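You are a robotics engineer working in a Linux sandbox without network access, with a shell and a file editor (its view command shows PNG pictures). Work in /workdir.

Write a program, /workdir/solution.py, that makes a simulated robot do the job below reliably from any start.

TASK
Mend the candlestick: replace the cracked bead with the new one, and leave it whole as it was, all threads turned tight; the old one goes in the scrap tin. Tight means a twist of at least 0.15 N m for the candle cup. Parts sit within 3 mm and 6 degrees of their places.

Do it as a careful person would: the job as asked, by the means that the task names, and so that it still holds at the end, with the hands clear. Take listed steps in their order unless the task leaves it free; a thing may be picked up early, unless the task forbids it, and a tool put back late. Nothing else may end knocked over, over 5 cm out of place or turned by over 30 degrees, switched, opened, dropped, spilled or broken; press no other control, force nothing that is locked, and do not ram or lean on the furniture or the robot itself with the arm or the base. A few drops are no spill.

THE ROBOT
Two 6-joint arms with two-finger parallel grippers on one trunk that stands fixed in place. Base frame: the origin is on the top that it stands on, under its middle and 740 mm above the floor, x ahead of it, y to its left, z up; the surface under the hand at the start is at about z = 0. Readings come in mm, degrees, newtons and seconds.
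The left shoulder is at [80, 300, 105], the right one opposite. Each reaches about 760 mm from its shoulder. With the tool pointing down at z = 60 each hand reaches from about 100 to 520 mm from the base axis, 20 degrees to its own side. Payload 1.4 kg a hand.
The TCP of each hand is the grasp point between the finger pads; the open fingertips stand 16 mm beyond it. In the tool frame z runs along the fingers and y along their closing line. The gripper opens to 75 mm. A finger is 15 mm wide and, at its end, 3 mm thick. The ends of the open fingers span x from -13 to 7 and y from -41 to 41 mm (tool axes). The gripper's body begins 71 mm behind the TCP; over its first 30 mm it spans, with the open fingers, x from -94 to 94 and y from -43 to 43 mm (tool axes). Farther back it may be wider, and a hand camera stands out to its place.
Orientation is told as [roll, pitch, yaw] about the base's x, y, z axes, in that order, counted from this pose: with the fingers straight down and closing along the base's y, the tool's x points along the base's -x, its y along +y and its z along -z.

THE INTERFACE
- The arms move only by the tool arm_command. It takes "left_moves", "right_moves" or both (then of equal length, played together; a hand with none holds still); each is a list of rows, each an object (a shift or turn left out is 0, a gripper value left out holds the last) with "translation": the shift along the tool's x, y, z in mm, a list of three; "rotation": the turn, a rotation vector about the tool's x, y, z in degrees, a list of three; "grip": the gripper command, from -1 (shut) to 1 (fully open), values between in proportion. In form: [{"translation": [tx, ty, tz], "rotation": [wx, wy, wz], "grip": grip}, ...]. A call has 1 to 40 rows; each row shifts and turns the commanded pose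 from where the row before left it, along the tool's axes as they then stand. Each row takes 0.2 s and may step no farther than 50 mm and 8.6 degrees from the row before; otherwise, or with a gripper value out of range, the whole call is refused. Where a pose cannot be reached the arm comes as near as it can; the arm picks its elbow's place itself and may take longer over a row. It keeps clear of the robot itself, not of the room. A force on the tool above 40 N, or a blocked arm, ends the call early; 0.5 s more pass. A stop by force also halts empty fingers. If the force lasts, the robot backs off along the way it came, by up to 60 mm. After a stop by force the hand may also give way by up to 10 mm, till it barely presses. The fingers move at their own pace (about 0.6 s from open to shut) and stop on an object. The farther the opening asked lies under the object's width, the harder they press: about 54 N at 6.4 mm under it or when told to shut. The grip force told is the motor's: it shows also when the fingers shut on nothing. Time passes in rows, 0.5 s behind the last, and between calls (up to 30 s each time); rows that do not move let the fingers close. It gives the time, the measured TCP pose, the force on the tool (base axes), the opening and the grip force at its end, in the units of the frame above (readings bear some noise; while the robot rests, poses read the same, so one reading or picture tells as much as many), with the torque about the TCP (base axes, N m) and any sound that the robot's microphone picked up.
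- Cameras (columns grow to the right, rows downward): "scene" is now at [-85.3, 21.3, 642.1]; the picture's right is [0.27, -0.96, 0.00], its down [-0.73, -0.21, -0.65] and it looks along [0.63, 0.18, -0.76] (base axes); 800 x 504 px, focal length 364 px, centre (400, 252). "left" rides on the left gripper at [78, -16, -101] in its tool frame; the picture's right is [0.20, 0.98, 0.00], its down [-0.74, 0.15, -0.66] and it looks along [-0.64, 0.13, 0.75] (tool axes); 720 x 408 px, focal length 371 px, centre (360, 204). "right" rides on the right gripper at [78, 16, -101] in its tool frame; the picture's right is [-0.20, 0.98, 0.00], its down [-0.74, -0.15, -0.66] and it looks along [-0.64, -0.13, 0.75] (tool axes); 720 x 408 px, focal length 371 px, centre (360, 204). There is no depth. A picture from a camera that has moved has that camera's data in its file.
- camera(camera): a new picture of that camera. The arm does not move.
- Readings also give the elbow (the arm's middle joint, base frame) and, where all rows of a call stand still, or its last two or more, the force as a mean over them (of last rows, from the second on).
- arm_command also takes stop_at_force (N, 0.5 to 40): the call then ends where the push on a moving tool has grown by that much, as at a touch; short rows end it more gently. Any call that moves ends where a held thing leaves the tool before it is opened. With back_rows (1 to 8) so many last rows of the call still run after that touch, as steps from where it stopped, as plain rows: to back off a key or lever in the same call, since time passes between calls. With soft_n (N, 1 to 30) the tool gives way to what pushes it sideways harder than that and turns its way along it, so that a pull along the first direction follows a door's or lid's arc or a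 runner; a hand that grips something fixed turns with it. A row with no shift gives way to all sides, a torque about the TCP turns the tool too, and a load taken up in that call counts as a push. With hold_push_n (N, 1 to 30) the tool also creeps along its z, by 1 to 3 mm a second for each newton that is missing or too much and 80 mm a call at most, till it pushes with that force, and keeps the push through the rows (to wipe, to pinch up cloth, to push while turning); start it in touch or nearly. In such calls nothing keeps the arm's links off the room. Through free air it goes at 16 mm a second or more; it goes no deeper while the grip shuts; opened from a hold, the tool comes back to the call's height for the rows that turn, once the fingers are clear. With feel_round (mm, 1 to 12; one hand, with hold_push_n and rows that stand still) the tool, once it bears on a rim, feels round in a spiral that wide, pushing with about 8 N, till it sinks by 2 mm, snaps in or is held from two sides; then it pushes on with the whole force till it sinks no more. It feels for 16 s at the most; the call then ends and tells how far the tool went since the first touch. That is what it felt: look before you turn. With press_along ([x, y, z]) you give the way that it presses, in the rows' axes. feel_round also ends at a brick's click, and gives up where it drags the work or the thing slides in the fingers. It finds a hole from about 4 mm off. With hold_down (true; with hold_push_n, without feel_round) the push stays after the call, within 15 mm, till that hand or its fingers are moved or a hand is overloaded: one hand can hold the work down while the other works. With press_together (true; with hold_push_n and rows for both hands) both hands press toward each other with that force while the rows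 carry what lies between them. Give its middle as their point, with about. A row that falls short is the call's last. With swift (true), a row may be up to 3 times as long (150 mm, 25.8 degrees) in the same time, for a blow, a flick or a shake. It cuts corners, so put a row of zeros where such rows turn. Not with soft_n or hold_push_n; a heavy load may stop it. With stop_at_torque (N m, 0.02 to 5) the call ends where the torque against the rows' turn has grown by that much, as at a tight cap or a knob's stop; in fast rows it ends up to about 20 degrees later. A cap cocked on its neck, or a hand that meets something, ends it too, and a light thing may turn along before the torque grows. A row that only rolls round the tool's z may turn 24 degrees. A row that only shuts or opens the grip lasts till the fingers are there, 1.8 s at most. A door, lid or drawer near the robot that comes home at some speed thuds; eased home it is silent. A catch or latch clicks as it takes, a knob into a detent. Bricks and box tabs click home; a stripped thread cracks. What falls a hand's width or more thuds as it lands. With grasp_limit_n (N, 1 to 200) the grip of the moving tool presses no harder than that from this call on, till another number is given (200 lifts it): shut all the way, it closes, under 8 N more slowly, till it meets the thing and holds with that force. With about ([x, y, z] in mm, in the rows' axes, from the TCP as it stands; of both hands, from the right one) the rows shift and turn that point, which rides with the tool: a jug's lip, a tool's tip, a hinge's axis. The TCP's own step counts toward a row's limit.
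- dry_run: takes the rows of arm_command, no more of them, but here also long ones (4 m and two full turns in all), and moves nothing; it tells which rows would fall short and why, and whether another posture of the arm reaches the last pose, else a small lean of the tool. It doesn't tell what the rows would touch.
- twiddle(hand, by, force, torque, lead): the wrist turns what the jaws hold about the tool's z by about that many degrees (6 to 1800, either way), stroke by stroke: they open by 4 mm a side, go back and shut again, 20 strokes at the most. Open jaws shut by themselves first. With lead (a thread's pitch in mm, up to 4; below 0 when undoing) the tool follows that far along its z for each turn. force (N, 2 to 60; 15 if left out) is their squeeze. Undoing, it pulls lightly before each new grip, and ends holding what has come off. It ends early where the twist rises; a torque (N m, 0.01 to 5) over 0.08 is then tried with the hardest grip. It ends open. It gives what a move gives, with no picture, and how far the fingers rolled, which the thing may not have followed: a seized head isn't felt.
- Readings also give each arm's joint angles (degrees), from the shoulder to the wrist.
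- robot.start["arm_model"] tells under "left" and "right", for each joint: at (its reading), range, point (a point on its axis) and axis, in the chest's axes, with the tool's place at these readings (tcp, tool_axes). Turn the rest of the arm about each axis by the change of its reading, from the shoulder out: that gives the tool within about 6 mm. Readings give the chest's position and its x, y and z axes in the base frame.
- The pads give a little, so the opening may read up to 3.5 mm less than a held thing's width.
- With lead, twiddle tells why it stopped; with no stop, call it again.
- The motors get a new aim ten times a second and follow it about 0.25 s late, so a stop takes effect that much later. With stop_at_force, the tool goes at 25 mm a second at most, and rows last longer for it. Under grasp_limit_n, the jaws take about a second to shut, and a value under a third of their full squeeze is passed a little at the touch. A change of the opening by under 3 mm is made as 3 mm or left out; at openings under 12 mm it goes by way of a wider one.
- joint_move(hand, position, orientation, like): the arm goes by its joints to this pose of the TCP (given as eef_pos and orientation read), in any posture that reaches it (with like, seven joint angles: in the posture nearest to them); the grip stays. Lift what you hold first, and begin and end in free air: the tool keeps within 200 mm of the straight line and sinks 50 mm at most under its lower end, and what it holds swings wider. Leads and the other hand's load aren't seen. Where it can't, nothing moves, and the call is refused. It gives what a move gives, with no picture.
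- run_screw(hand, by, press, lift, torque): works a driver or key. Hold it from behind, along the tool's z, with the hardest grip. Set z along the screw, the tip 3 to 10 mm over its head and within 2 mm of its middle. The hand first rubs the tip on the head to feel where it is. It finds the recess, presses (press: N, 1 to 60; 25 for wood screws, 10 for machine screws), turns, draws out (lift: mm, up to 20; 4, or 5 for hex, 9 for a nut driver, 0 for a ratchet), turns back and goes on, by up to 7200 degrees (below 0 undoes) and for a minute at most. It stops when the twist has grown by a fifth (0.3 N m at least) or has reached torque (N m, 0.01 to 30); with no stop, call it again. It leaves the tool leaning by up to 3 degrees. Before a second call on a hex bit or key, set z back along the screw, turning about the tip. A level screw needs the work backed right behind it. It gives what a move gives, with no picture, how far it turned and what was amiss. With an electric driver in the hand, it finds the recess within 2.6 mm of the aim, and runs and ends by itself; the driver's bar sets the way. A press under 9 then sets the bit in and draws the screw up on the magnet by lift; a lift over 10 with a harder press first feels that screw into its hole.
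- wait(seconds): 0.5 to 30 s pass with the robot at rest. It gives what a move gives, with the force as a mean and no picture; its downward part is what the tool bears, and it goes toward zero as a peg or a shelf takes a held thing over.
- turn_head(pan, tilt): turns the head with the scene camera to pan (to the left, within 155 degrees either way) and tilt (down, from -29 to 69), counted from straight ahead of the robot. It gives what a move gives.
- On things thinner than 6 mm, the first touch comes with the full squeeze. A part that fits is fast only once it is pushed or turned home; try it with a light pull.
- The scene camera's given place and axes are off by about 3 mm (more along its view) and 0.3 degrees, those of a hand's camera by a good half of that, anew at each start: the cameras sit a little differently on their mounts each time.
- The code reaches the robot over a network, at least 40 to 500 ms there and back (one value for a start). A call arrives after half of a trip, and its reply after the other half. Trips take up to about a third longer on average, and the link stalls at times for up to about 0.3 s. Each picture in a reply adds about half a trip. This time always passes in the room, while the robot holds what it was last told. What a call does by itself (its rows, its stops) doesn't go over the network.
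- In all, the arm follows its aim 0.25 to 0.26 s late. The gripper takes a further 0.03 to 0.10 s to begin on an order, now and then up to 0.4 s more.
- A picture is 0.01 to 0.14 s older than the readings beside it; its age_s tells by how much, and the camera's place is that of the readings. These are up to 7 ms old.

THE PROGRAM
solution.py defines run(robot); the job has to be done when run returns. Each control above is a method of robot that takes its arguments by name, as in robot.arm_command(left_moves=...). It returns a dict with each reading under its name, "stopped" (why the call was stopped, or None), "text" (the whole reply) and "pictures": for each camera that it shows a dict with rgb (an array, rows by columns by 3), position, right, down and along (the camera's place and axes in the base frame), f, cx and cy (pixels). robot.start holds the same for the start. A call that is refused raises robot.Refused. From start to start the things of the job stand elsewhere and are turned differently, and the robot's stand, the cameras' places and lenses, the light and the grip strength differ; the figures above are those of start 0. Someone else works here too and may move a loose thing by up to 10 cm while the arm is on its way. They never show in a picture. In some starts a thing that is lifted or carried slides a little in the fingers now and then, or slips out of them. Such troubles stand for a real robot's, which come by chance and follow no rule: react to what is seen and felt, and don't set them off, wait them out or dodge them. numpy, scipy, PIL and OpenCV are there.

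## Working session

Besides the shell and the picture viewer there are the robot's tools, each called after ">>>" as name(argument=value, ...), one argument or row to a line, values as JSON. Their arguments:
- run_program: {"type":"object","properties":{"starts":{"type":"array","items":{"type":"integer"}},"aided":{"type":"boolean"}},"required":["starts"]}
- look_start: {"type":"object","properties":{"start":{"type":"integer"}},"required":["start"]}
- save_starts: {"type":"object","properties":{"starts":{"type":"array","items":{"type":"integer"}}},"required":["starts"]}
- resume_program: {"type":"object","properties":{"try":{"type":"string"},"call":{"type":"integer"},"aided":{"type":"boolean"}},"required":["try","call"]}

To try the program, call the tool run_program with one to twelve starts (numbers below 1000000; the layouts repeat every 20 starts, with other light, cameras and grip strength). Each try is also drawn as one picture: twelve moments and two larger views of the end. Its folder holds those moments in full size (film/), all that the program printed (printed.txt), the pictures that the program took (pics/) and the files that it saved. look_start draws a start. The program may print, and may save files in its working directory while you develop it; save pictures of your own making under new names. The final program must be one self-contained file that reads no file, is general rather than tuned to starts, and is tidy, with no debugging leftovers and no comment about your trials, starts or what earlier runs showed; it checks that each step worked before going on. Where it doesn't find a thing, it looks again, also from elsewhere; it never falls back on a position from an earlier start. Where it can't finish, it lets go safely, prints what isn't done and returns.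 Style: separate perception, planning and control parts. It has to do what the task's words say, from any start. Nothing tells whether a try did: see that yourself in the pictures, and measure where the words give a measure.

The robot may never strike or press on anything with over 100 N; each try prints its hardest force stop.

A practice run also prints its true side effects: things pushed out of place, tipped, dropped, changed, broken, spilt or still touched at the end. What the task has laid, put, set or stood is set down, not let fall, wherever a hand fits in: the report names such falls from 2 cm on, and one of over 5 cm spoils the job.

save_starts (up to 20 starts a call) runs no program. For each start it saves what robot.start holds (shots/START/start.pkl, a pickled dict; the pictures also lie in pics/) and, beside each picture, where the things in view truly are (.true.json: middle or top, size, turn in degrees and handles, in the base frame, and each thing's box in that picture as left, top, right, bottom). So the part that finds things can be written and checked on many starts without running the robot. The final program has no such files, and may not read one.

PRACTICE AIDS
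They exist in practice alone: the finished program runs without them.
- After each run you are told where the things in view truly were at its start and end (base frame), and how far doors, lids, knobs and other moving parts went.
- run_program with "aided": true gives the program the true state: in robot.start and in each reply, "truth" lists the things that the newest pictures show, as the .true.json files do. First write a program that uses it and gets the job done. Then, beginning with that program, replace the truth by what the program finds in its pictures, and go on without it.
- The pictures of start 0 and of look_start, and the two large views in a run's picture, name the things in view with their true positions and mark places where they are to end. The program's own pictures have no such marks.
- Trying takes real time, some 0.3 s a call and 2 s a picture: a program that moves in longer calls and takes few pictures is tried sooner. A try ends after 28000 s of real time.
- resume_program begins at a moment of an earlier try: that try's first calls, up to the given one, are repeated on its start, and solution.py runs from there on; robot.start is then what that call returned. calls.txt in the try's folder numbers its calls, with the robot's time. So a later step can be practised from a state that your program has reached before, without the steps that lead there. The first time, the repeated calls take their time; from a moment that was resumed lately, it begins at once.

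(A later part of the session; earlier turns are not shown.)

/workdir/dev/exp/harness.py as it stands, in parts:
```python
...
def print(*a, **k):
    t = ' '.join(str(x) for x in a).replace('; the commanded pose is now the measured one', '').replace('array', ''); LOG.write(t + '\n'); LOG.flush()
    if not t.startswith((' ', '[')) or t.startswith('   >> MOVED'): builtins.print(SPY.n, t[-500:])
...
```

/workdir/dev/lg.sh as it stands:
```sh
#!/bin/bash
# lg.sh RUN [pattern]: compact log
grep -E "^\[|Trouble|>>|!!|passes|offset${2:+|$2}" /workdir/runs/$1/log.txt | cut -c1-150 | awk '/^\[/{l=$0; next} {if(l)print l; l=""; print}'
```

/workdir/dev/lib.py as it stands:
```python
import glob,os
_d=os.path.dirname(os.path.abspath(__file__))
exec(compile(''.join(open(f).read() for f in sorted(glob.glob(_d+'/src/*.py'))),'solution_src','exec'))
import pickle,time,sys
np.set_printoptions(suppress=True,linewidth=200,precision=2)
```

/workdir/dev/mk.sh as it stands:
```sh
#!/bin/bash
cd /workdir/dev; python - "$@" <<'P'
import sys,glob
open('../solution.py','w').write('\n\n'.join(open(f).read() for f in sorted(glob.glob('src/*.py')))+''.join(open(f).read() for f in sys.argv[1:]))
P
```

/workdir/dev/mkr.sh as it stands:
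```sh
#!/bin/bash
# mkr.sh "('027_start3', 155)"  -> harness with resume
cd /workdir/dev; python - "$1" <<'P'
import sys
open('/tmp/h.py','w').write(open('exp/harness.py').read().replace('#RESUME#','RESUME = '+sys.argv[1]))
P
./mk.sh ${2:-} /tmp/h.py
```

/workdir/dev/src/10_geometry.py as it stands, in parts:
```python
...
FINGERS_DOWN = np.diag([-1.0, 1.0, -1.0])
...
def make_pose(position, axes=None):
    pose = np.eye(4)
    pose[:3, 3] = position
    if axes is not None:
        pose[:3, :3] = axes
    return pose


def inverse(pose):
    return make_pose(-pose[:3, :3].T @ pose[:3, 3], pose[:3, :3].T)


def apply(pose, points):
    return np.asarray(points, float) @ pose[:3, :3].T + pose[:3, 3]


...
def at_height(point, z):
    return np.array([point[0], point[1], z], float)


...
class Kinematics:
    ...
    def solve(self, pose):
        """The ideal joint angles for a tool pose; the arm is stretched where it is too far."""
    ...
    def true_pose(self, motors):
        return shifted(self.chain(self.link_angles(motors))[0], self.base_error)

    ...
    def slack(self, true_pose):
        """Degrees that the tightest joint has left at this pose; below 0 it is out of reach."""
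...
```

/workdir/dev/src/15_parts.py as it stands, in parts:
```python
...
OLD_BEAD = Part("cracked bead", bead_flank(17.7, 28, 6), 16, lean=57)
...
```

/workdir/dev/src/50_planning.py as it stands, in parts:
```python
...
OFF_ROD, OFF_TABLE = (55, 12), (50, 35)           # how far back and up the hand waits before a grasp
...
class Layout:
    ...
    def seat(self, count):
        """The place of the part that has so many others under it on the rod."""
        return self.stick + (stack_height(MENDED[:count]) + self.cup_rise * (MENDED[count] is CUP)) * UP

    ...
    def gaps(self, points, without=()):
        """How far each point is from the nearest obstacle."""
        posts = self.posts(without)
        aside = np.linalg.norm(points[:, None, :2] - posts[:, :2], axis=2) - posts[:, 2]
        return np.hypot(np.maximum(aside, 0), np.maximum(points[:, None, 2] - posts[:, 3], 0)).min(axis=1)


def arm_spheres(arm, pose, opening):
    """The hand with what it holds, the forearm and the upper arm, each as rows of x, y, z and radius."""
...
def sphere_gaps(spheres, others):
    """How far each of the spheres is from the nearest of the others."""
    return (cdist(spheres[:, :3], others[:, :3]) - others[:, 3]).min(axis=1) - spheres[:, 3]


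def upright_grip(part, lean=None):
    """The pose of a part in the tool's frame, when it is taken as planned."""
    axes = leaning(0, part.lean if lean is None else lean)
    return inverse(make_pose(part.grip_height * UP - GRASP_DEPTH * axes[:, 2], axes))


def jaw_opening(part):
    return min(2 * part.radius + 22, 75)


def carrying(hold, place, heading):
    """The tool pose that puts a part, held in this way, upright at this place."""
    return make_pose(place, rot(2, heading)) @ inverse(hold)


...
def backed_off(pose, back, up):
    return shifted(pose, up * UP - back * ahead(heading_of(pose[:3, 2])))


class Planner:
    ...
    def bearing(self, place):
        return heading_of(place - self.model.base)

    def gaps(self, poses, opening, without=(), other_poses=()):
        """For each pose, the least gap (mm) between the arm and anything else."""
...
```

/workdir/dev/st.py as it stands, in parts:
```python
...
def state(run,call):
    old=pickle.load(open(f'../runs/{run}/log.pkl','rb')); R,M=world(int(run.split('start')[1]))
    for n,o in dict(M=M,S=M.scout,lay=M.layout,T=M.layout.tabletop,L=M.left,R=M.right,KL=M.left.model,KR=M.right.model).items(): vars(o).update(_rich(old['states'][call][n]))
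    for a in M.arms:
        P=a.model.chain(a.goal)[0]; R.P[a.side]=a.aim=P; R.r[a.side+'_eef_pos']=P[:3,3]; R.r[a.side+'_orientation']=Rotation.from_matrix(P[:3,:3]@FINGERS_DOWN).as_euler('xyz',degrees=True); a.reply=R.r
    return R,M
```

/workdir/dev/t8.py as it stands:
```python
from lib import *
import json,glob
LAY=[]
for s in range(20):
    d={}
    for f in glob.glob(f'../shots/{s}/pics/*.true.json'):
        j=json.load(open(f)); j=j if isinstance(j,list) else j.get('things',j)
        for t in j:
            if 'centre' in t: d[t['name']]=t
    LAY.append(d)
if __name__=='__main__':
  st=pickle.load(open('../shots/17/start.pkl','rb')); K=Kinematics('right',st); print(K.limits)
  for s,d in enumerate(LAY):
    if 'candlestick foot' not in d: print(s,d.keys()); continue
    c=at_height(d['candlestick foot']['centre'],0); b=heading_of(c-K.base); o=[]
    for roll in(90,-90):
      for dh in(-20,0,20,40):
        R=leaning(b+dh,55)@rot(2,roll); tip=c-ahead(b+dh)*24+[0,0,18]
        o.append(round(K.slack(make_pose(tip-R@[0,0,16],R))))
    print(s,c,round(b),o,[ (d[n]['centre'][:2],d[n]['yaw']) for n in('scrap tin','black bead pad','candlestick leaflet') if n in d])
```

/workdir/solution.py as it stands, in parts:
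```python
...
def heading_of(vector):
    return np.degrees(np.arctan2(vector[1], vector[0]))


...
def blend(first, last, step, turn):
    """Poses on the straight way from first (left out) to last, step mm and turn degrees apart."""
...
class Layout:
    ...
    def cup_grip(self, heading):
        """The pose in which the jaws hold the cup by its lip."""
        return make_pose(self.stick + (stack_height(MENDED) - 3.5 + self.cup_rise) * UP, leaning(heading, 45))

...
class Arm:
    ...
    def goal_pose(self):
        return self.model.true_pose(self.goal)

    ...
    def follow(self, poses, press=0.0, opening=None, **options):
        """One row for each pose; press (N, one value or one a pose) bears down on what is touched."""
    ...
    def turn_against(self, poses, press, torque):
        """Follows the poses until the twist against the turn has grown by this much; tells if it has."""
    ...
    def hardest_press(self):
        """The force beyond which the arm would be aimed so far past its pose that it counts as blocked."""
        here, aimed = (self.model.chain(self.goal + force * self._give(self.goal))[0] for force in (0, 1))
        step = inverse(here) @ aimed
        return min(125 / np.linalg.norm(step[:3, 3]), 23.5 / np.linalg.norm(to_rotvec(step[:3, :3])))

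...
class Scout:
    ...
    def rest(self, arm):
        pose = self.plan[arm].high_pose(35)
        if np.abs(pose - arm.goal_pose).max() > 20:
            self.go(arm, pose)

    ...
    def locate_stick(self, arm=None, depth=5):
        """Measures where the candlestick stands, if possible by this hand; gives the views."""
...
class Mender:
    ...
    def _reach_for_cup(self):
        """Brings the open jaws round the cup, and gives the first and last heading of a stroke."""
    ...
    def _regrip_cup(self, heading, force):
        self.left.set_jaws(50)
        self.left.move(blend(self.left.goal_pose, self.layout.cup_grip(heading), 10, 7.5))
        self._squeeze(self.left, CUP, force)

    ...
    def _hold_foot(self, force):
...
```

```bash
cd /workdir/dev; for s in 12 5; do echo == $s; ./lg.sh 034_start$s cup | tail -n 75 | cut -c1-140; done
```

```text
== 12
   offset [-0.1 -0.9  7. ] ('true', ([0., 0.]), 7.0, 2) hold [-0.6  0.   9.9]
[316 679s] _feel_for_hole left  lower collar
   passes 0 [-1.7  0.8 -6.3]
   offset [ 0.6 -0.2 -9.3] ('true', ([1., 0.]), -10.0, 2) hold [-1.5  0.   9.5]
[335 719s] thread_on left baluster
   offset [-1.8  1.8  6.5] ('true', ([-2.,  2.]), 6.0, 2) hold [ 1.3 -0.  11. ]
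[342 734s] _feel_for_hole left  baluster
   passes 0 [-4.2  3.3 -8.8]
   offset [-3.2  1.6 -8.7] ('true', ([-1.,  2.]), -12.0, 8) hold [ 0.8 -0.  11. ]
[366 775s] thread_on left upper collar
   offset [-1.1 -0.5  9.2] ('true', ([-1.,  0.]), 8.0, 2) hold [-2.5  0.   9.2]
[375 796s] _feel_for_hole left  upper collar
   passes 1 [  0.   -0.  -11.8]
   offset [ -0.5   0.2 -11. ] ('true', ([1., 0.]), -12.0, 1) hold [-2.2  0.   8.8]
[396 833s] thread_on left red bead
   offset [-1.1  1.   7.4] ('true', ([-1.,  1.]), 6.0, 2) hold [ 1.4 -0.  10. ]
[404 850s] _feel_for_hole left  red bead
   passes 0 [-2.8  2.2 -7.6]
   offset [-0.3 -0.3 -7.6] ('true', ([1., 0.]), -9.0, 3) hold [ 1.3 -0.  10.1]
[423 884s] thread_on left drip pan
   offset [-2.4 -0.4  8.4] ('true', ([-2.,  1.]), 8.0, 1) hold [0.4 0.  9.9]
[431 900s] _feel_for_hole left  drip pan
   passes 1 [ -0.7  -0.2 -12.7]
   offset [-0.5 -0.4 -8.3] ('true', ([1., 0.]), -9.0, 1) hold [ 0.5 -0.   9.3]
[439 909s] take_from_table candle cup
   locate_part #[96] 0.65 at [334.6 173.   -0.7] d [ 2.8 -0.1  0.2] | candle cup err [-11.4   5.   -0.9] t0 y-50.0
   locate_part #[97] 0.45 at [338.4 169.9  -4.3] d [ 6.6 -3.2 -3.4] | candle cup err [-7.6  1.9 -4.6] t0 y-50.0
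   confirm_part #[98] 0.33 at [335.  172.8  -1.5] d [-0.1 -0.4 -0.1] | candle cup err [-11.    4.8  -1.8] t0 y-50.0
[452 937s] thread_on left candle cup
   measure_hold #[100] 0.27 at [226.3  58.1 179.7] d [ 1.1 -1.7  0.6] | candle cup err [-5.6  2.   0.5] t2 y-81.0
   offset [-0.5 -0.7 10.2] ('true', ([-1.,  1.]), 9.0, 2) hold [-2.3  0.  10.2]
[463 954s] _feel_for_hole left  candle cup
   >> foot 481 [233.0, 55.0, 85.0] [235.0, 55.0, 86.0] 1
   passes 17 [ 2.4 -3.6 -3.9]
   measure_hold #[101] 0.26 at [228.5  59.2 166.4] d [-0.6  0.9  0.4] | candle cup err [-6.7  3.2  1.1] t1 y-71.0
   offset [ 1.7  0.4 -3.2] ('true', ([1., 1.]), -4.0, 1) hold [-1.8 -0.   9.1]
   >> foot 485 [235.0, 55.0, 86.0] [233.0, 55.0, 85.0] 0
[492 997s] _hold_foot 
   cup 4 (-71.0, 184.0) -75.0 4.0 twist 0.02
   cup 3.72 (-170.0, 184.0) -75.0 -95.0 twist 0.07
   cup 3.45 (90.0, 183.0) -75.0 165.0 twist 0.0
   cup 3.17 (-8.0, 183.0) -75.0 67.0 twist 0.06
   cup 2.89 (-108.0, 183.0) -75.0 -33.0 twist 0.08
   cup 2.61 (152.0, 182.0) -75.0 -133.0 twist 0.08
   cup 2.33 (54.0, 182.0) -75.0 129.0 twist 0.05
   cup 2.06 (-46.0, 182.0) -75.0 29.0 twist 0.01
   cup 1.78 (-146.0, 182.0) -75.0 -71.0 twist 0.07
   cup 1.5 (117.0, 181.0) -75.0 -168.0 twist 0.04
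   cup 1.22 (18.0, 181.0) -75.0 93.0 twist 0.03
   cup 0.94 (-81.0, 181.0) -75.0 -6.0 twist 0.06
   cup 0.67 (-180.0, 181.0) -75.0 -105.0 twist 0.06
   cup 0.39 (81.0, 180.0) -75.0 156.0 twist 0.02
   cup 0.11 (-19.0, 180.0) -75.0 56.0 twist 0.06
   !! 563 1193.0 stopped in row 13 (left hand): the torque grew by the amount asked None twist 0.02 w 31.8 0.0 yaw -77.2
   cup -0.08 (-88.0, 180.0) -74.0 -14.0 twist 0.02
   >> foot 567 [233.0, 55.0, 85.0] [237.0, 58.0, 85.0] 0
   cup -0.35 (-179.0, 180.0) -143.0 -36.0 twist 0.08
   !! 571 1219.0 stopped in row 3 (left hand): the torque grew by the amount asked None twist -0.03 w 32.0 0.0 yaw -12.7
   >> foot 571 [237.0, 58.0, 85.0] [240.0, 58.0, 85.0] 0
   cup -0.38 (179.0, 180.0) -145.0 -36.0 twist -0.03
   >> foot 575 [240.0, 58.0, 85.0] [237.0, 46.0, 85.0] 0
   >> foot 578 [237.0, 46.0, 85.0] [237.0, 48.0, 86.0] 1
   cup -0.65 (91.0, 181.0) 130.0 -39.0 twist 0.17
   !! 579 1244.0 stopped in row 5 (left hand): the torque grew by the amount asked None twist -0.04 w 32.4 0.0 yaw -27.2
   >> foot 579 [237.0, 48.0, 86.0] [241.0, 56.0, 85.0] 0
   cup -0.71 (70.0, 180.0) 110.0 -40.0 twist -0.04
   >> foot 583 [241.0, 56.0, 85.0] [233.0, 46.0, 85.0] 0
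   >> foot 586 [233.0, 46.0, 85.0] [234.0, 48.0, 86.0] 1
   cup -0.99 (-28.0, 181.0) 14.0 -42.0 twist 0.14
   !! 587 1271.2 stopped in row 4 (left hand): the torque grew by the amount asked None twist 0.02 w 32.0 0.0 yaw -24.0
   >> foot 587 [234.0, 48.0, 86.0] [236.0, 54.0, 85.0] 0
   cup -1.04 (-44.0, 180.0) -1.0 -43.0 twist 0.02
   !! 591 1282.7 stopped in row 24 (left hand): the torque grew by the amount asked None twist 0.01 w 32.2 0.0 yaw -62.9
   >> foot 591 [236.0, 54.0, 85.0] [239.0, 55.0, 85.0] 0
   >> foot 595 [239.0, 55.0, 85.0] [247.0, 76.0, 85.0] 0
== 5
   offset [ 0.  -0.9 -8.9] ('true', ([-1.,  0.]), -11.0, 2) hold [-2.4 -0.   9.1]
[371 892s] thread_on left red bead
   offset [-1.   1.2 10.4] ('true', ([-1.,  2.]), 10.0, 0) hold [-0.5  0.   8. ]
[377 908s] _feel_for_hole left  red bead
   passes 1 [ -0.4   0.3 -13.4]
   offset [ -0.4   0.5 -10.1] ('true', ([-1.,  1.]), -11.0, 2) hold [1.  0.  8.4]
[398 952s] thread_on left drip pan
   offset [0.7 0.5 7.9] ('true', ([0., 2.]), 8.0, 1) hold [ 0.1 -0.  10.6]
[406 971s] _feel_for_hole left  drip pan
   passes 0 [-2.2  0.5 -6.6]
   offset [ -0.   -1.6 -10.3] ('true', ([0., 0.]), -10.0, 1) hold [-0.4 -0.  10.5]
[413 980s] take_from_table candle cup
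   locate_part #[88] 0.50 at [363.1  19.1  -2.7] d [ 6.9 -4.8 -2.5] | candle cup err [-8.9 -2.9 -3. ] t0 y-129.0
   locate_part #[89] 0.47 at [362.   22.2  -3.1] d [ 5.7 -1.7 -2.9] | candle cup err [-10.    0.2  -3.4] t0 y-129.0
   confirm_part #[90] 0.42 at [360.8  19.2  -2.4] d [ 0.5  0.6 -1.6] | candle cup err [-11.2  -2.8  -2.7] t0 y-129.0
[428 1016s] thread_on left candle cup
   measure_hold #[92] 0.36 at [303.5 186.9 179.7] d [-0.9  0.4  1.5] | candle cup err [-7.4 -5.1  0.4] t1 y-111.0
   offset [-1.4  0.9 10.4] ('true', ([-3.,  2.]), 9.0, 1) hold [ 0.5 -0.   6.6]
[435 1033s] _feel_for_hole left  candle cup
   passes 11 [ 1.5  1.3 -4.8]
   measure_hold #[93] 0.35 at [306.4 185.2 165.5] d [ 0.6 -0.3  0.8] | candle cup err [-7.7 -4.7  0.2] t0 y-104.0
   offset [ 1.5 -0.8 -3.8] ('true', ([0., 0.]), -5.0, 0) hold [-0.4  0.   6.5]
[459 1077s] _hold_foot 
   cup 4 (-105.0, 184.0) -106.0 1.0 twist -0.01
   cup 3.72 (155.0, 184.0) -106.0 -99.0 twist 0.04
   cup 3.45 (58.0, 183.0) -106.0 164.0 twist 0.06
   cup 3.17 (-42.0, 183.0) -106.0 64.0 twist 0.06
   cup 2.89 (-142.0, 183.0) -106.0 -36.0 twist 0.09
   cup 2.61 (119.0, 182.0) -106.0 -135.0 twist 0.03
   cup 2.33 (20.0, 182.0) -106.0 126.0 twist -0.01
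   cup 2.06 (-79.0, 182.0) -106.0 27.0 twist 0.07
   cup 1.78 (-178.0, 182.0) -106.0 -72.0 twist 0.03
   cup 1.5 (85.0, 181.0) -106.0 -169.0 twist 0.02
   cup 1.22 (-15.0, 181.0) -106.0 91.0 twist 0.07
   cup 0.95 (-116.0, 181.0) -106.0 -10.0 twist 0.04
   cup 0.67 (147.0, 181.0) -106.0 -107.0 twist 0.03
   cup 0.39 (48.0, 180.0) -106.0 154.0 twist 0.0
   cup 0.12 (-54.0, 180.0) -106.0 52.0 twist 0.06
   !! 533 1290.2 stopped in row 12 (left hand): the torque grew by the amount asked None twist -0.01 w 32.0 0.0 yaw -34.0
   >> foot 533 [313.0, 190.0, 85.0] [315.0, 190.0, 85.0] 0
   cup -0.06 (-116.0, 180.0) -105.0 -11.0 twist -0.01
   >> foot 537 [315.0, 190.0, 85.0] [313.0, 191.0, 85.0] 0
   cup -0.34 (152.0, 180.0) -176.0 -32.0 twist 0.11
   !! 541 1317.7 stopped in row 3 (left hand): the torque grew by the amount asked None twist -0.01 w 31.8 0.0 yaw 28.0
   >> foot 541 [313.0, 191.0, 85.0] [315.0, 191.0, 85.0] 0
   cup -0.35 (152.0, 180.0) -175.0 -33.0 twist -0.01
   >> foot 545 [315.0, 191.0, 85.0] [312.0, 191.0, 85.0] 0
   cup -0.62 (60.0, 180.0) 96.0 -36.0 twist 0.15
   !! 549 1345.9 stopped in row 3 (left hand): the torque grew by the amount asked None twist -0.02 w 32.1 0.0 yaw 24.0
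   cup -0.65 (55.0, 180.0) 91.0 -36.0 twist -0.02
   >> foot 553 [312.0, 191.0, 85.0] [310.0, 191.0, 85.0] 0
   cup -0.93 (-39.0, 180.0) 0.0 -39.0 twist 0.14
   !! 557 1375.1 stopped in row 6 (left hand): the torque grew by the amount asked None twist -0.02 w 32.3 0.0 yaw 5.5
   cup -1.0 (-64.0, 180.0) -25.0 -39.0 twist -0.02
   >> foot 561 [310.0, 191.0, 85.0] [308.0, 193.0, 85.0] 0
   cup -1.28 (-151.0, 180.0) -111.0 -40.0 twist 0.07
   !! 565 1402.5 stopped in row 10 (left hand): the torque grew by the amount asked None twist 0.0 w 31.3 0.0 yaw -22.6
   cup -1.43 (166.0, 180.0) -154.0 -40.0 twist 0.0
   >> foot 569 [308.0, 193.0, 85.0] [311.0, 197.0, 85.0] 0
   >> foot 572 [311.0, 197.0, 85.0] [312.0, 195.0, 86.0] 1
   cup -1.7 (65.0, 181.0) 108.0 -43.0 twist 0.08
   !! 573 1429.2 stopped in row 5 (left hand): the torque grew by the amount asked None twist -0.01 w 32.0 0.0 yaw 13.5
   >> foot 573 [312.0, 195.0, 86.0] [319.0, 191.0, 85.0] 0
   cup -1.75 (49.0, 180.0) 92.0 -43.0 twist -0.01
   >> foot 577 [319.0, 191.0, 85.0] [313.0, 186.0, 85.0] 0
Trouble: the candle cup does not get tight.
[577 1450s] recover
   >> foot 580 [313.0, 186.0, 85.0] [315.0, 190.0, 85.0] 0
[592 1493s] _hold_foot 
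   >> foot 598 [315.0, 190.0, 85.0] [315.0, 194.0, 85.0] 0
Trouble: the candle cup does not get tight.
[621 1572s] _hold_foot 
Trouble: the candle cup does not get tight.
[648 1648s] _hold_foot 
Trouble: the candle cup does not get tight.
```

```bash
cd /workdir/dev; grep -n -A3 -B6 "REACH" ../runs/034_start2/log.txt | cut -c1-1000 | head -60
```

```text
104-   measure_hold #[65] 0.29 at [180.5 150.8 180.9] d [ 0.4 -0.  -0.1] | silver collar err [-10.5  -2.3   1.9] t1 y44.0
105-   offset [1.3 0.8 8.3] ('true', ([0., 1.]), 9.0, 1) hold [ 0.1 -0.   8.9]
106-[305 700s] _feel_for_hole left  lower collar
107-   passes 1 [-0.1 -1.  -6.4]
108-   measure_hold #[66] 0.29 at [179.6 150.3 163.9] d [ 0.1 -0.   1.1] | silver collar err [-10.4  -2.7   1.9] t1 y44.0
109-   offset [ 0.3  0.3 -8.7] ('true', ([-1.,  1.]), -9.0, 1) hold [-0.8 -0.   8.2]
110:   !! REACH 310 time: 707.7
111-left_eef_pos: [180.2, 144.7, 139.6]
112-left_orientation: [-0.7, -46.7, -9.1]
113-left_wrist_force: [0.5, -1.1, 1.0]
--
143-[327 744s] _feel_for_hole left  lower collar
144-   passes 1 [-0.3 -0.2 -6.3]
145-   measure_hold #[72] 0.27 at [180.7 150.1 159.6] d [ 0.4 -0.   0.6] | silver collar err [-10.3  -2.9   2.6] t0 y45.0
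146-   offset [ 0.8 -0.5 -9.7] ('true', ([0., 1.]), -13.0, 0) hold [-1.  -0.   8.5]
147-   confirm_stick #[73] 0.41 at [179.9 150.3   1.3] d [-0.  -0.2  2. ] | candlestick foot err [-12.1  -1.7   1.3] t0 y-60.0
148-[335 759s] take_from_table baluster
149:   !! REACH 337 time: 765.5
150-left_eef_pos: [189.5, 155.8, 116.0]
151-left_orientation: [-7.6, -38.8, 18.1]
152-left_wrist_force: [-1.2, 1.9, -0.9]
--
166-right_elbow: [69.9, -283.9, 369.0]
167-left joints allow a turn about the tool's z of: [0.0, -30.0]
168-chest position: [-0.0, 0.0, 104.9]
169-chest axes: [[1.0, 0.0, 0.0], [0.0, 1.0, 0.0], [0.0, 0.0, 1.0 [16]
170-Trouble: the left arm fell short.
171-[337 766s] recover
172:   !! REACH 338 time: 766.7
173-left_eef_pos: [189.6, 155.7, 116.1]
174-left_orientation: [-7.6, -38.8, 18.1]
175-left_wrist_force: [-0.3, 1.0, -1.5]
```

```bash
cd /workdir/dev; sed -n 110,140p ../runs/034_start2/log.txt | cut -c1-300; grep -n -E "^ *(309|310|337|338)\b" ../runs/034_start2/calls.txt | cut -c1-600; grep -n "^\[" ../runs/034_start12/log.txt | tail -8; cat st.py
```

```text
   !! REACH 310 time: 707.7
left_eef_pos: [180.2, 144.7, 139.6]
left_orientation: [-0.7, -46.7, -9.1]
left_wrist_force: [0.5, -1.1, 1.0]
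left_wrist_torque: [0.03, -0.03, 0.03]
left_grip_width: 26.6
left_finger_force: 30.3
left_joint angles: [77.5, -36.2, 0.0, 131.7, 62.2, 132.2, 59.4]
left_elbow: [31.0, 433.1, 318.0]
left hand out of reach, approached as far as the arm can: row 13 (row 13: the arm would meet the other arm; short by 4.0 mm and 0.0 degrees)
right_eef_pos: [181.8, 50.2, 194.1]
right_orientation: [-3.7, -47.2, 101.4]
right_wrist_force: [-0.2, -0.4, -0.5]
right_wrist_torque: [-0.01, 0.04, 0.0]
right_grip_width: 74.9
right_finger_force: 0.0
right_joint angles: [63.3, -7.0, 0.0, 104.6, 40.1, 66.3, -27.2]
right_elbow: [55.0, -311.0, 367.2]
left joints allow a turn about the tool's z of: [0.0, -60.0]
chest position: [-0.0, 0.0, 104.9]
chest axes: [[1.0, 0.0, 0.0], [0.0, 1.0, 0.0], [0.0, 0.0, 1.0 [25]
Trouble: the left arm fell short.
[310 708s] recover
   locate_stick #[67] 0.44 at [176.1 154.5  -0.7] d [-3.2  4.5 -0.7] | candlestick foot err [-14.9   2.5  -0.7] t0 y-60.0
[315 729s] thread_on left lower collar
   find_rod #[68] 0.46 at [179.8 150.5   1.8] d [0.  0.  2.5] | candlestick foot err [-11.2  -1.5   1.8] t0 y-60.0
   find_rod #[69] 0.45 at [179.8 150.5   1.7] d [0.  0.  2.4] | candlestick foot err [-11.2  -1.5   1.7] t0 y-60.0
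   measure_hold #[69] 0.30 at [176.5 154.7 180.1] d [-0.   0.   0.4] | silver collar err [-10.5  -2.3   2.1] t1 y45.0
   offset [-3.3  4.1 10.8] ('true', ([-4.,  5.]), 8.0, 1) hold [-0.2 -0.   8.6]
   find_rod #[70] 0.48 at [179.9 150.5   1.2] d [0.  0.  1.9] | candlestick foot err [-11.1  -1.5   1.2] t0 y-60.0
   find_rod #[71] 0.47 at [179.9 150.5   1.7] d [0.  0.  2.4] | candlestick foot err [-11.1  -1.5   1.7] t0 y-60.0
309:309 704.1 s camera
310:310 707.7 s arm_command
337:337 765.5 s arm_command
338:338 766.7 s arm_command
158:[431 900s] _feel_for_hole left  drip pan
163:[439 909s] take_from_table candle cup
168:[452 937s] thread_on left candle cup
173:[463 954s] _feel_for_hole left  candle cup
180:[487 985s] tighten_cup
182:[492 997s] _hold_foot 
222:[598 1297s] inspect
224:[602 1303s] _search_stick
from sim import *
PARTS = {p.name: p for p in AS_FOUND + [NEW_BEAD]}
def _rich(x):
    if isinstance(x, tuple) and x[:1] == ('PART',): return PARTS[x[1]]
    if isinstance(x, list): return [_rich(v) for v in x]
    if isinstance(x, dict): return {_rich(k): _rich(v) for k, v in x.items()}
    return x
def state(run,call):
    old=pickle.load(open(f'../runs/{run}/log.pkl','rb')); R,M=world(int(run.split('start')[1]))
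    for n,o in dict(M=M,S=M.scout,lay=M.layout,T=M.layout.tabletop,L=M.left,R=M.right,KL=M.left.model,KR=M.right.model).items(): vars(o).update(_rich(old['states'][call][n]))
    for a in M.arms:
        P=a.model.chain(a.goal)[0]; R.P[a.side]=a.aim=P; R.r[a.side+'_eef_pos']=P[:3,3]; R.r[a.side+'_orientation']=Rotation.from_matrix(P[:3,:3]@FINGERS_DOWN).as_euler('xyz',degrees=True); a.reply=R.r
    return R,M
```

View /workdir/runs/034_start2/film.png

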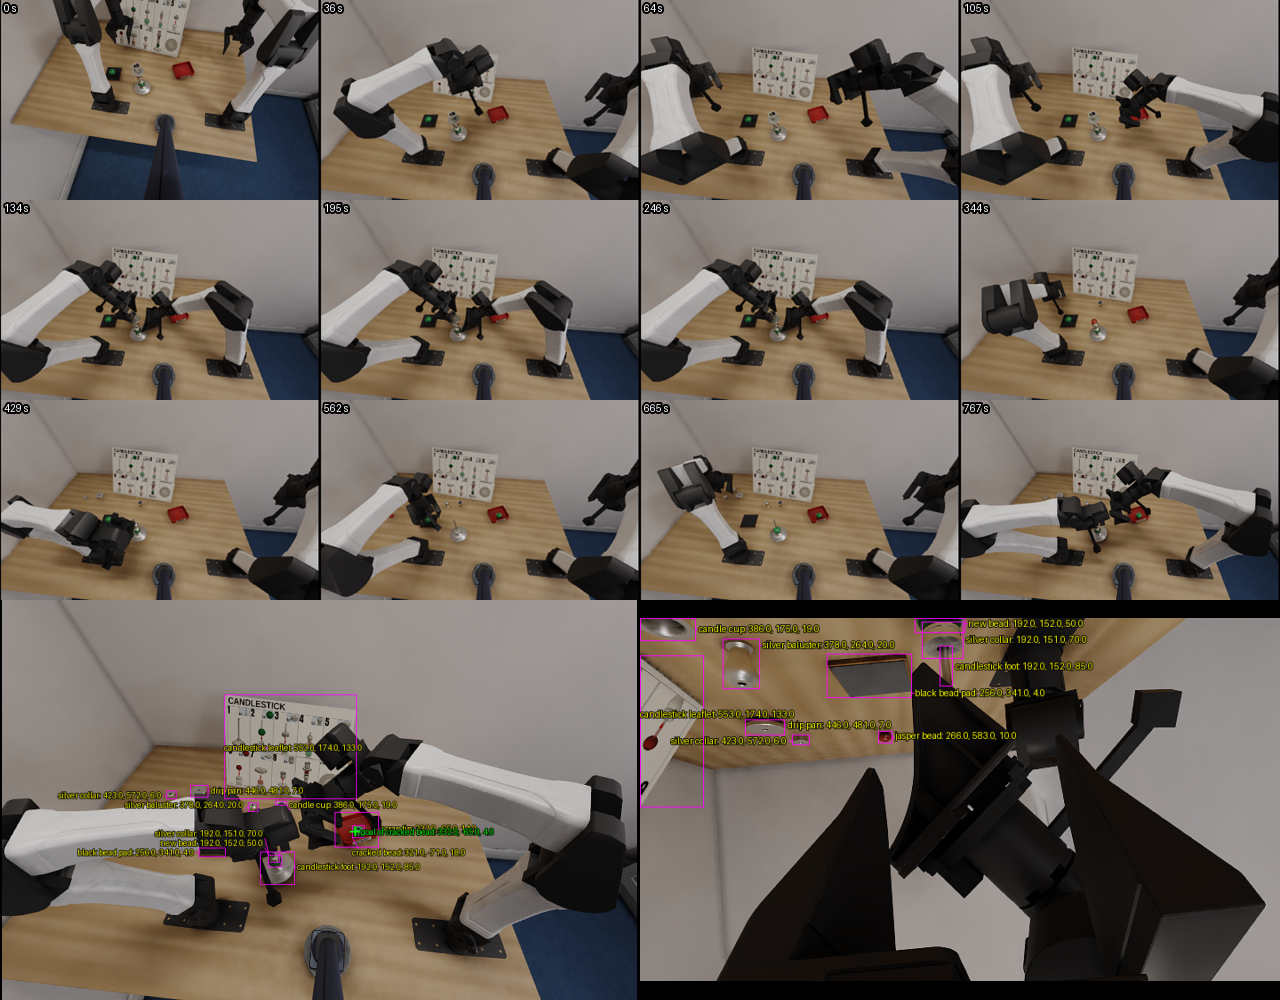

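```bash
cd /workdir/dev; sed -n 149,168p ../runs/034_start2/log.txt | cut -c1-300; cat > /tmp/e.py <<'P'
from st import *
R,M=state('034_start2',335)
def pose(p,o): return make_pose(p,Rotation.from_euler('xyz',o,degrees=True).as_matrix()@FINGERS_DOWN)
for lp,lo,rp,ro,w in [([180.2,144.7,139.6],[-0.7,-46.7,-9.1],[181.8,50.2,194.1],[-3.7,-47.2,101.4],26),([189.5,155.8,116.0],[-7.6,-38.8,18.1],None,None,50)]:
    L=M.left.model.true_pose(M.left.model.solve(pose(lp,lo)))
    Rr=M.right.model.true_pose(M.right.model.solve(pose(rp,ro))) if rp else M.right.goal_pose
    a=arm_spheres(M.left,L,w); b=arm_spheres(M.right,Rr,75)
    print([[round(sphere_gaps(x,y).min()) for y in b] for x in a])
    d=cdist(a[0][:,:3],b[0][:,:3])-a[0][:,3:4]-b[0][:,3]; i,j=np.unravel_index(d.argmin(),d.shape); print(apply(inverse(L),a[0][i,:3]),apply(inverse(Rr),b[0][j,:3]))
    print(apply(inverse(L),Rr[:3,3]), apply(inverse(Rr),L[:3,3]), apply(inverse(L),apply(Rr,[[0,37,16],[0,-37,16]])))
P
./py /tmp/e.py; grep -h "would meet" ../runs/*/log.txt ../runs/*/printed.txt | cut -c1-200 | sort | uniq -c | head
```

```text
   !! REACH 337 time: 765.5
left_eef_pos: [189.5, 155.8, 116.0]
left_orientation: [-7.6, -38.8, 18.1]
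left_wrist_force: [-1.2, 1.9, -0.9]
left_wrist_torque: [0.02, -0.03, 0.01]
left_grip_width: 74.5
left_finger_force: 0.0
left_joint angles: [68.4, -30.0, 0.0, 131.4, 66.3, 127.7, 79.7]
left_elbow: [19.0, 403.9, 334.0]
left hand out of reach, approached as far as the arm can: row 6 (row 6: the arm would meet the other arm; short by 12.0 mm and 2.0 degrees)
right_eef_pos: [204.9, 56.0, 194.8]
right_orientation: [-4.7, -47.4, 111.6]
right_wrist_force: [-0.1, -1.6, -0.5]
right_wrist_torque: [-0.01, -0.02, 0.02]
right_grip_width: 74.9
right_finger_force: 0.1
right_joint angles: [58.0, -0.3, 0.0, 97.3, 46.5, 57.2, -40.4]
right_elbow: [69.9, -283.9, 369.0]
left joints allow a turn about the tool's z of: [0.0, -30.0]
chest position: [-0.0, 0.0, 104.9]
[[55, 192, 365], [105, 206, 416], [213, 399, 489]]
[-44. -34. -83.] [-21.   41.5 -14. ]
[ -47.87 -106.19  -29.57] [-36.7  -13.19 113.67] [[ -12.6  -104.15  -48.99]
 [ -63.2   -86.34    1.99]]
[[56, 196, 329], [88, 182, 378], [222, 396, 491]]
[ -4. -42. -53.] [-1.  38.5 11. ]
[ -25.87 -121.12  -62.47] [-28.71 -17.92 134.52] [[   9.63 -108.86  -77.11]
 [ -48.65 -108.98  -31.5 ]]
     15 left hand out of reach, approached as far as the arm can: row 1 (row 1: the arm would meet the other arm; short by 1.0 mm and 3.0 degrees)
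     18 left hand out of reach, approached as far as the arm can: row 1 (row 1: the arm would meet the other arm; short by 1.0 mm and 4.0 degrees)
      4 left hand out of reach, approached as far as the arm can: row 1 (row 1: the arm would meet the other arm; short by 2.0 mm and 3.0 degrees)
      7 left hand out of reach, approached as far as the arm can: row 1 (row 1: the arm would meet the other arm; short by 2.0 mm and 4.0 degrees)
      2 left hand out of reach, approached as far as the arm can: row 1 (row 1: the arm would meet the other arm; short by 3.0 mm and 1.0 degrees)
      1 left hand out of reach, approached as far as the arm can: row 1 (row 1: the arm would meet the other arm; short by 4.0 mm and 1.0 degrees)
      1 left hand out of reach, approached as far as the arm can: row 1 (row 1: the arm would meet the other arm; short by 5.0 mm and 1.0 degrees)
      1 left hand out of reach, approached as far as the arm can: row 1 (row 1: the arm would meet the other arm; short by 7.0 mm and 2.0 degrees)
      1 left hand out of reach, approached as far as the arm can: row 13 (row 13: the arm would meet the other arm; short by 4.0 mm and 0.0 degrees)
      4 left hand out of reach, approached as far as the arm can: row 15 (row 15: the arm would meet the other arm; short by 0.0 mm and 6.0 degrees)
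```

```bash
cd /workdir/dev; cat sim.py simall.sh; grep -n "^\[" ../runs/034_start3/log.txt | tail -12; cat > /tmp/e.py <<'P'
from st import *
R,M=state('034_start3',215)
part=OLD_BEAD
for arm in M.arms:
  for lean in (57,53,49):
    hold=upright_grip(part,lean); seat=M.layout.seat(0); P=M.plan[arm]; b=P.bearing(seat)
    out=[]
    for o in range(-75,76,15):
        h=b+o; seated=carrying(hold,seat,h); ps=[seated, backed_off(seated,*OFF_ROD), carrying(hold,at_height(seat,M.CLEAR_OF_ROD),h)]
        out.append(f"{min(arm.model.slack(p) for p in ps):.0f}/{P.gaps(ps,jaw_opening(part),['stack']).min():.0f}")
    print(arm.side,lean,round(b),*out)
P
./py /tmp/e.py
```

```text
"""Offline planner test: a kinematic robot, with perception replaced by the layout's truth."""
from t8 import *
import traceback
class Fake:
    class Refused(Exception): pass
    def __init__(s,seed):
        s.start=dict(pickle.load(open(f'../shots/{seed%20}/start.pkl','rb'))); s.r=dict(s.start,stopped=None,text=''); s.calls=0; s.rows=0; s.pics=0
        s.P={k:read_tool_pose(s.start,k) for k in('left','right')}; s.M=None; s.turn=0
    def arm_command(s,left_moves=None,right_moves=None,**kw):
        k='left' if left_moves else 'right'; s.calls+=1; r=dict(s.r,stopped=None); h0=heading_of(s.P[k][:3,2])
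        for row in left_moves or right_moves:
            s.rows+=1; s.P[k]=s.P[k]@make_pose(row.get('translation',[0,0,0]),from_rotvec(row.get('rotation',[0,0,0])))
            if 'grip' in row: r[k+'_grip_width']=(row['grip']+1)*37.5+(10 if 'grasp_limit_n' in kw else 0)
        if 'stop_at_torque' in kw:
            s.turn+=abs(h0-heading_of(s.P[k][:3,2]))
            if s.turn>1460: r['stopped']='torque'
        r[k+'_eef_pos']=s.P[k][:3,3]; r[k+'_orientation']=Rotation.from_matrix(s.P[k][:3,:3]@FINGERS_DOWN).as_euler('xyz',degrees=True); s.r=r; return r
def world(seed,moves=None):
    d=LAY[seed%20]; R=Fake(seed); M=Mender(R); S=M.scout; lay=M.layout; t=d['candlestick leaflet']
    lay.leaflet=make_pose(t['centre'],rot(2,t['yaw']+90)@rot(1,30)@np.array([[0,0,1],[-1,0,0],[0,-1,0.]]))
    T=lay.tabletop; T.bare[:]=(T.points[...,1]<(535 if seed%20==9 else 605))&(T.points[...,0]<640)&(T.points[...,0]>-50)
    g=lambda n,z=0: at_height(d[n]['centre'],z)+(moves or {}).get(n,0)
    lay.loose[NEW_BEAD]=make_pose(g('black bead pad',8)); lay.stick,lay.tin,lay.pad=g('candlestick foot'),g('scrap tin'),g('black bead pad')
    def look(): R.pics+=1
    for a in S.arms:
        a.look=look; a.friction=a.FRICTION=np.full(6,1e-3); a.BACKLASH=np.zeros(6); a._give=lambda m:np.full(6,1e-6)
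        a.move(S.plan[a].swing(a.goal_pose,S.plan[a].high_pose(35)))
    S.edges=lambda *v:None
    def locate_part(part): n=len(S._look_at(part.middle(lay.loose[part]),260,(32,44,22,56),[part])); R.few+=n<2
    R.few=0; S.locate_part=locate_part; S.locate_tin=lambda:None; S.locate_rod=lambda a,w:None; S.measure_hold=lambda a,w:(a.pose@a.hold)[:3,3]; S._scene_view=lambda:None; M._feel_for_hole=lambda a,p:None
    return R,M
fit_outline=lambda prof,pose,*a,**k:(pose,.6); sight=fit_outline; sits_on_rod=shows_tin=lambda *a:True
import lib
for n in('fit_outline','sight','sits_on_rod','shows_tin'): setattr(lib,n,globals()[n])
def chart(lay,s):
    im=np.full((260,380,3),255,np.uint8); px=lambda p:(int((650-p[1])/2.5),int((600-p[0])/2.5))
    for x,y,r,t in lay.posts(['table']): cv2.circle(im,px((x,y)),int(r/2.5),(0,0,0),1)
    cv2.line(im,*[px(apply(lay.leaflet,[x,150,0])) for x in(-210,210)],(255,0,0),2)
    for k,p in enumerate(list(lay.loose.values())[1:]): cv2.putText(im,str(k),px(p[:3,3]+[-10,10,0]),0,.4,(0,0,255))
    cv2.putText(im,str(s),(3,15),0,.5,(0,0,0)); cv2.rectangle(im,(0,0),(379,259),(0,0,0)); return im
def one(seed,moves=None):
    R,M=world(seed,moves); t0=time.time(); notes=[]; slow=[]
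    for a,p in M.plan.items():
        def wrap(p=p,f=p.route,w=p.watch_pose,st=p.stroke):
            def route(g,o):
                t=time.time(); r=f(g,o); slow.append((round(time.time()-t,1),len(r or []),(round(min(p.gaps([g],o)[0],99)),sys._getframe(2).f_code.co_name))); return r
            def watch(o):
                r=w(o)
                notes.append(None if r is None else round(heading_of(r[:3,2])-heading_of(o[0][:3,2])))
                return r
            def stroke():
                r=st(); notes.append(r and ('stroke',round(r[1]-r[0]))); return r
            p.route,p.watch_pose,p.stroke=route,watch,stroke
        wrap()
    try:
        M.scout.locate_stick(); n=0
        while not M.done:
            M.next_step(); n+=1; assert n<60
            if M.scrapped and not hasattr(M,'im'): M.im=chart(M.layout,seed); cv2.imwrite(f'/tmp/lay{seed}.png',M.im)
        res='ok'
    except Trouble as e: res=f'FAIL {e} threaded {len(M.layout.threaded)} '+' '.join(f.name for f in traceback.extract_tb(e.__traceback__)[2:4])
    print(seed,M.layout.stick[:2],res,R.calls,R.rows,R.pics,'few',R.few,notes,'slowest',max(slow or [0]),'legs',max([s[1] for s in slow]+[0]),'gap',min([s[2] for s in slow]+[(99,'')]),round(time.time()-t0),flush=True)
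if __name__=='__main__':
    for s in map(int,sys.argv[1:]): one(s)
(OMP_NUM_THREADS=1 python sim.py 0 1 2 3 4 5 6 7 8 9 > /tmp/s1 2>&1 &  OMP_NUM_THREADS=1 python sim.py 10 11 12 13 14 15 16 17 18 19 > /tmp/s2 2>&1; wait); cat /tmp/s1 /tmp/s2
47:[181 429s] take_from_rod
50:[190 455s] park left baluster
52:[196 468s] take_from_rod
55:[205 492s] park left lower collar
57:[211 509s] take_from_rod
59:[212 513s] recover
61:[214 521s] take_from_rod
63:[215 530s] recover
65:[217 537s] take_from_rod
67:[218 546s] recover
69:[220 554s] take_from_rod
71:[221 562s] recoverTraceback (most recent call last):
  File "/tmp/e.py", line 2, in <module>
    R,M=state('034_start3',215)
        ~~~~~^^^^^^^^^^^^^^^^^^
  File "/workdir/dev/st.py", line 10, in state
    for n,o in dict(M=M,S=M.scout,lay=M.layout,T=M.layout.tabletop,L=M.left,R=M.right,KL=M.left.model,KR=M.right.model).items(): vars(o).update(_rich(old['states'][call][n]))
                                                                                                                                                      ~~~~~~~~~~~~~^^^^^^
KeyError: 215
```

```bash
cd /workdir/dev; sed -i 's/,215)/,214)/' /tmp/e.py; ./py /tmp/e.py
```

```text
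left 57 -73 -28/27 -17/27 -1/26 -4/-4 -10/-20 -12/-35 -11/-20 -7/6 1/26 -11/24 -24/-14
left 53 -73 -25/28 -14/28 1/27 -2/-4 -7/-22 -9/-44 -8/-21 -4/11 3/27 -8/24 -21/-6
left 49 -73 -22/28 -11/28 3/28 0/-3 -5/-23 -6/-50 -6/-21 -2/15 4/28 -6/24 -18/-3
right 57 82 -13/-42 20/-42 34/-42 19/-42 11/-22 8/-5 11/-1 19/-1 33/-1 21/-1 -11/4
right 53 82 -13/-42 16/-42 36/-42 23/-42 15/-25 12/-4 15/9 22/9 36/9 18/9 -11/13
right 49 82 -13/-42 13/-42 32/-42 27/-42 19/-26 17/-3 19/19 26/19 33/19 14/19 -12/22
```

```bash
cd /workdir/dev; cat > exp/x_tight.py <<'P'


def x_tight(M):
    arm, layout = M.left, M.layout
    M.scout.rest(M.right); M.scout.locate_stick(arm); M._hold_foot(20)
    print('press', M.right.hardest_press(), M.right.reply['right_wrist_force'])
    first, last = M._reach_for_cup()
    def show(tag):
        r = arm.reply; ts = {t['name']: t for t in SPY.truth if 'centre' in t}; c, ft = ts.get('candle cup'), ts.get('candlestick foot')
        print(' ', tag, 'goal %.1f hand %.1f' % (heading_of(arm.goal_pose[:3, 2]), heading_of(arm.pose[:3, 2])), 'T', r['left_wrist_torque'], 'F', r['left_wrist_force'], 'RF', r['right_wrist_force'], 'rel', (c['yaw'] - ft['yaw'] + 180) % 360 - 180, 'foot', ft['yaw'], ft['centre'])
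    while layout.cup_turns > 0.2:
        M._regrip_cup(last, 200)
        arm.follow(blend(arm.goal_pose, layout.cup_grip(first), 10, 6), 4)
        layout.cup_turns -= (last - first) / 360; show('stroke')
    M._regrip_cup(last, 200); h = last - 20
    arm.follow(blend(arm.goal_pose, layout.cup_grip(h), 10, 6), 4); show('s')
    while h > first:
        h -= 4; arm.follow([layout.cup_grip(h)], 4); show('t')
        if abs(arm.twist) > 0.5: break
    for _ in range(22):
        h += 4
        if h > last: break
        arm.follow([layout.cup_grip(h)], 4); show('u')
    for torque in (0.12, 0.24):
        M._regrip_cup(last, 200); show('regrip')
        st = arm.turn_against(blend(arm.goal_pose, layout.cup_grip(first), 10, 2.5), 4, torque); show(f'stop {st}')
        print('  ', arm.reply['text'][-1500:])
    d = M.robot.dry_run(left_moves=[{'translation': [0, 0, -20]}, {'translation': [0, 0, -600]}]); print('  ', {k: v for k, v in d.items() if k != 'truth'})
P
./mkr.sh "('034_start12', 487, x_tight)" exp/x_tight.py; python -c "import ast;ast.parse(open('../solution.py').read())"
```

```text
(no output)
```

>>> resume_program(
  try="034_start12",
  call=487,
  aided=true,
)

```text
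start 12: the program ran to its end; ended at 1231 s after 127 calls; force stops 0; side effects: stick foot is still touched; stick cup is still touched; picture: runs/035_start12/film.png
truly, at the start (base frame, mm): candlestick foot middle [235.0, 59.0, 85.0], turned -77.0 degrees; new bead middle [205.0, 332.0, 22.0], turned -91.0 degrees; silver collar middle [235.0, 59.0, 70.0], turned -77.0 degrees; silver baluster middle [235.0, 59.0, 96.0], turned -77.0 degrees; silver collar middle [235.0, 59.0, 122.0], turned -77.0 degrees; drip pan middle [235.0, 59.0, 155.0], turned -77.0 degrees; candle cup middle [235.0, 59.0, 180.0], turned -77.0 degrees; cracked bead middle [235.0, 59.0, 50.0], turned -77.0 degrees; stick tin top [223.0, -110.0, 4.0], turned -93.0 degrees; black bead pad middle [205.0, 332.0, 4.0], turned -91.0 degrees; candlestick leaflet middle [495.0, 72.0, 133.0], turned -94.0 degrees; scrap tin middle [223.0, -110.0, 14.0], turned -93.0 degrees
truly, at the end (base frame, mm): candlestick foot middle [239.0, 57.0, 85.0], turned -164.0 degrees; new bead middle [240.0, 57.0, 50.0], turned 51.0 degrees; silver collar middle [239.0, 57.0, 70.0], turned 179.0 degrees; silver baluster middle [239.0, 57.0, 96.0], turned -162.0 degrees; silver collar middle [239.0, 57.0, 122.0], turned -150.0 degrees; jasper bead middle [239.0, 57.0, 138.0], turned -135.0 degrees; drip pan middle [239.0, 57.0, 155.0], turned -138.0 degrees; candle cup middle [239.0, 57.0, 180.0], turned 160.0 degrees; cracked bead middle [210.0, -115.0, 18.0], turned -120.0 degrees; stick tin top [223.0, -110.0, 4.0], turned -93.0 degrees; scrap tin middle [223.0, -110.0, 14.0], turned -93.0 degrees; candlestick leaflet middle [495.0, 72.0, 133.0], turned -94.0 degrees; black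 bead pad middle [205.0, 332.0, 4.0], turned -91.0 degrees
500 press 21.710310331579024 [0.4, -2.9, 19.7]
614 END 614 1231.3 4 cpu 6
```

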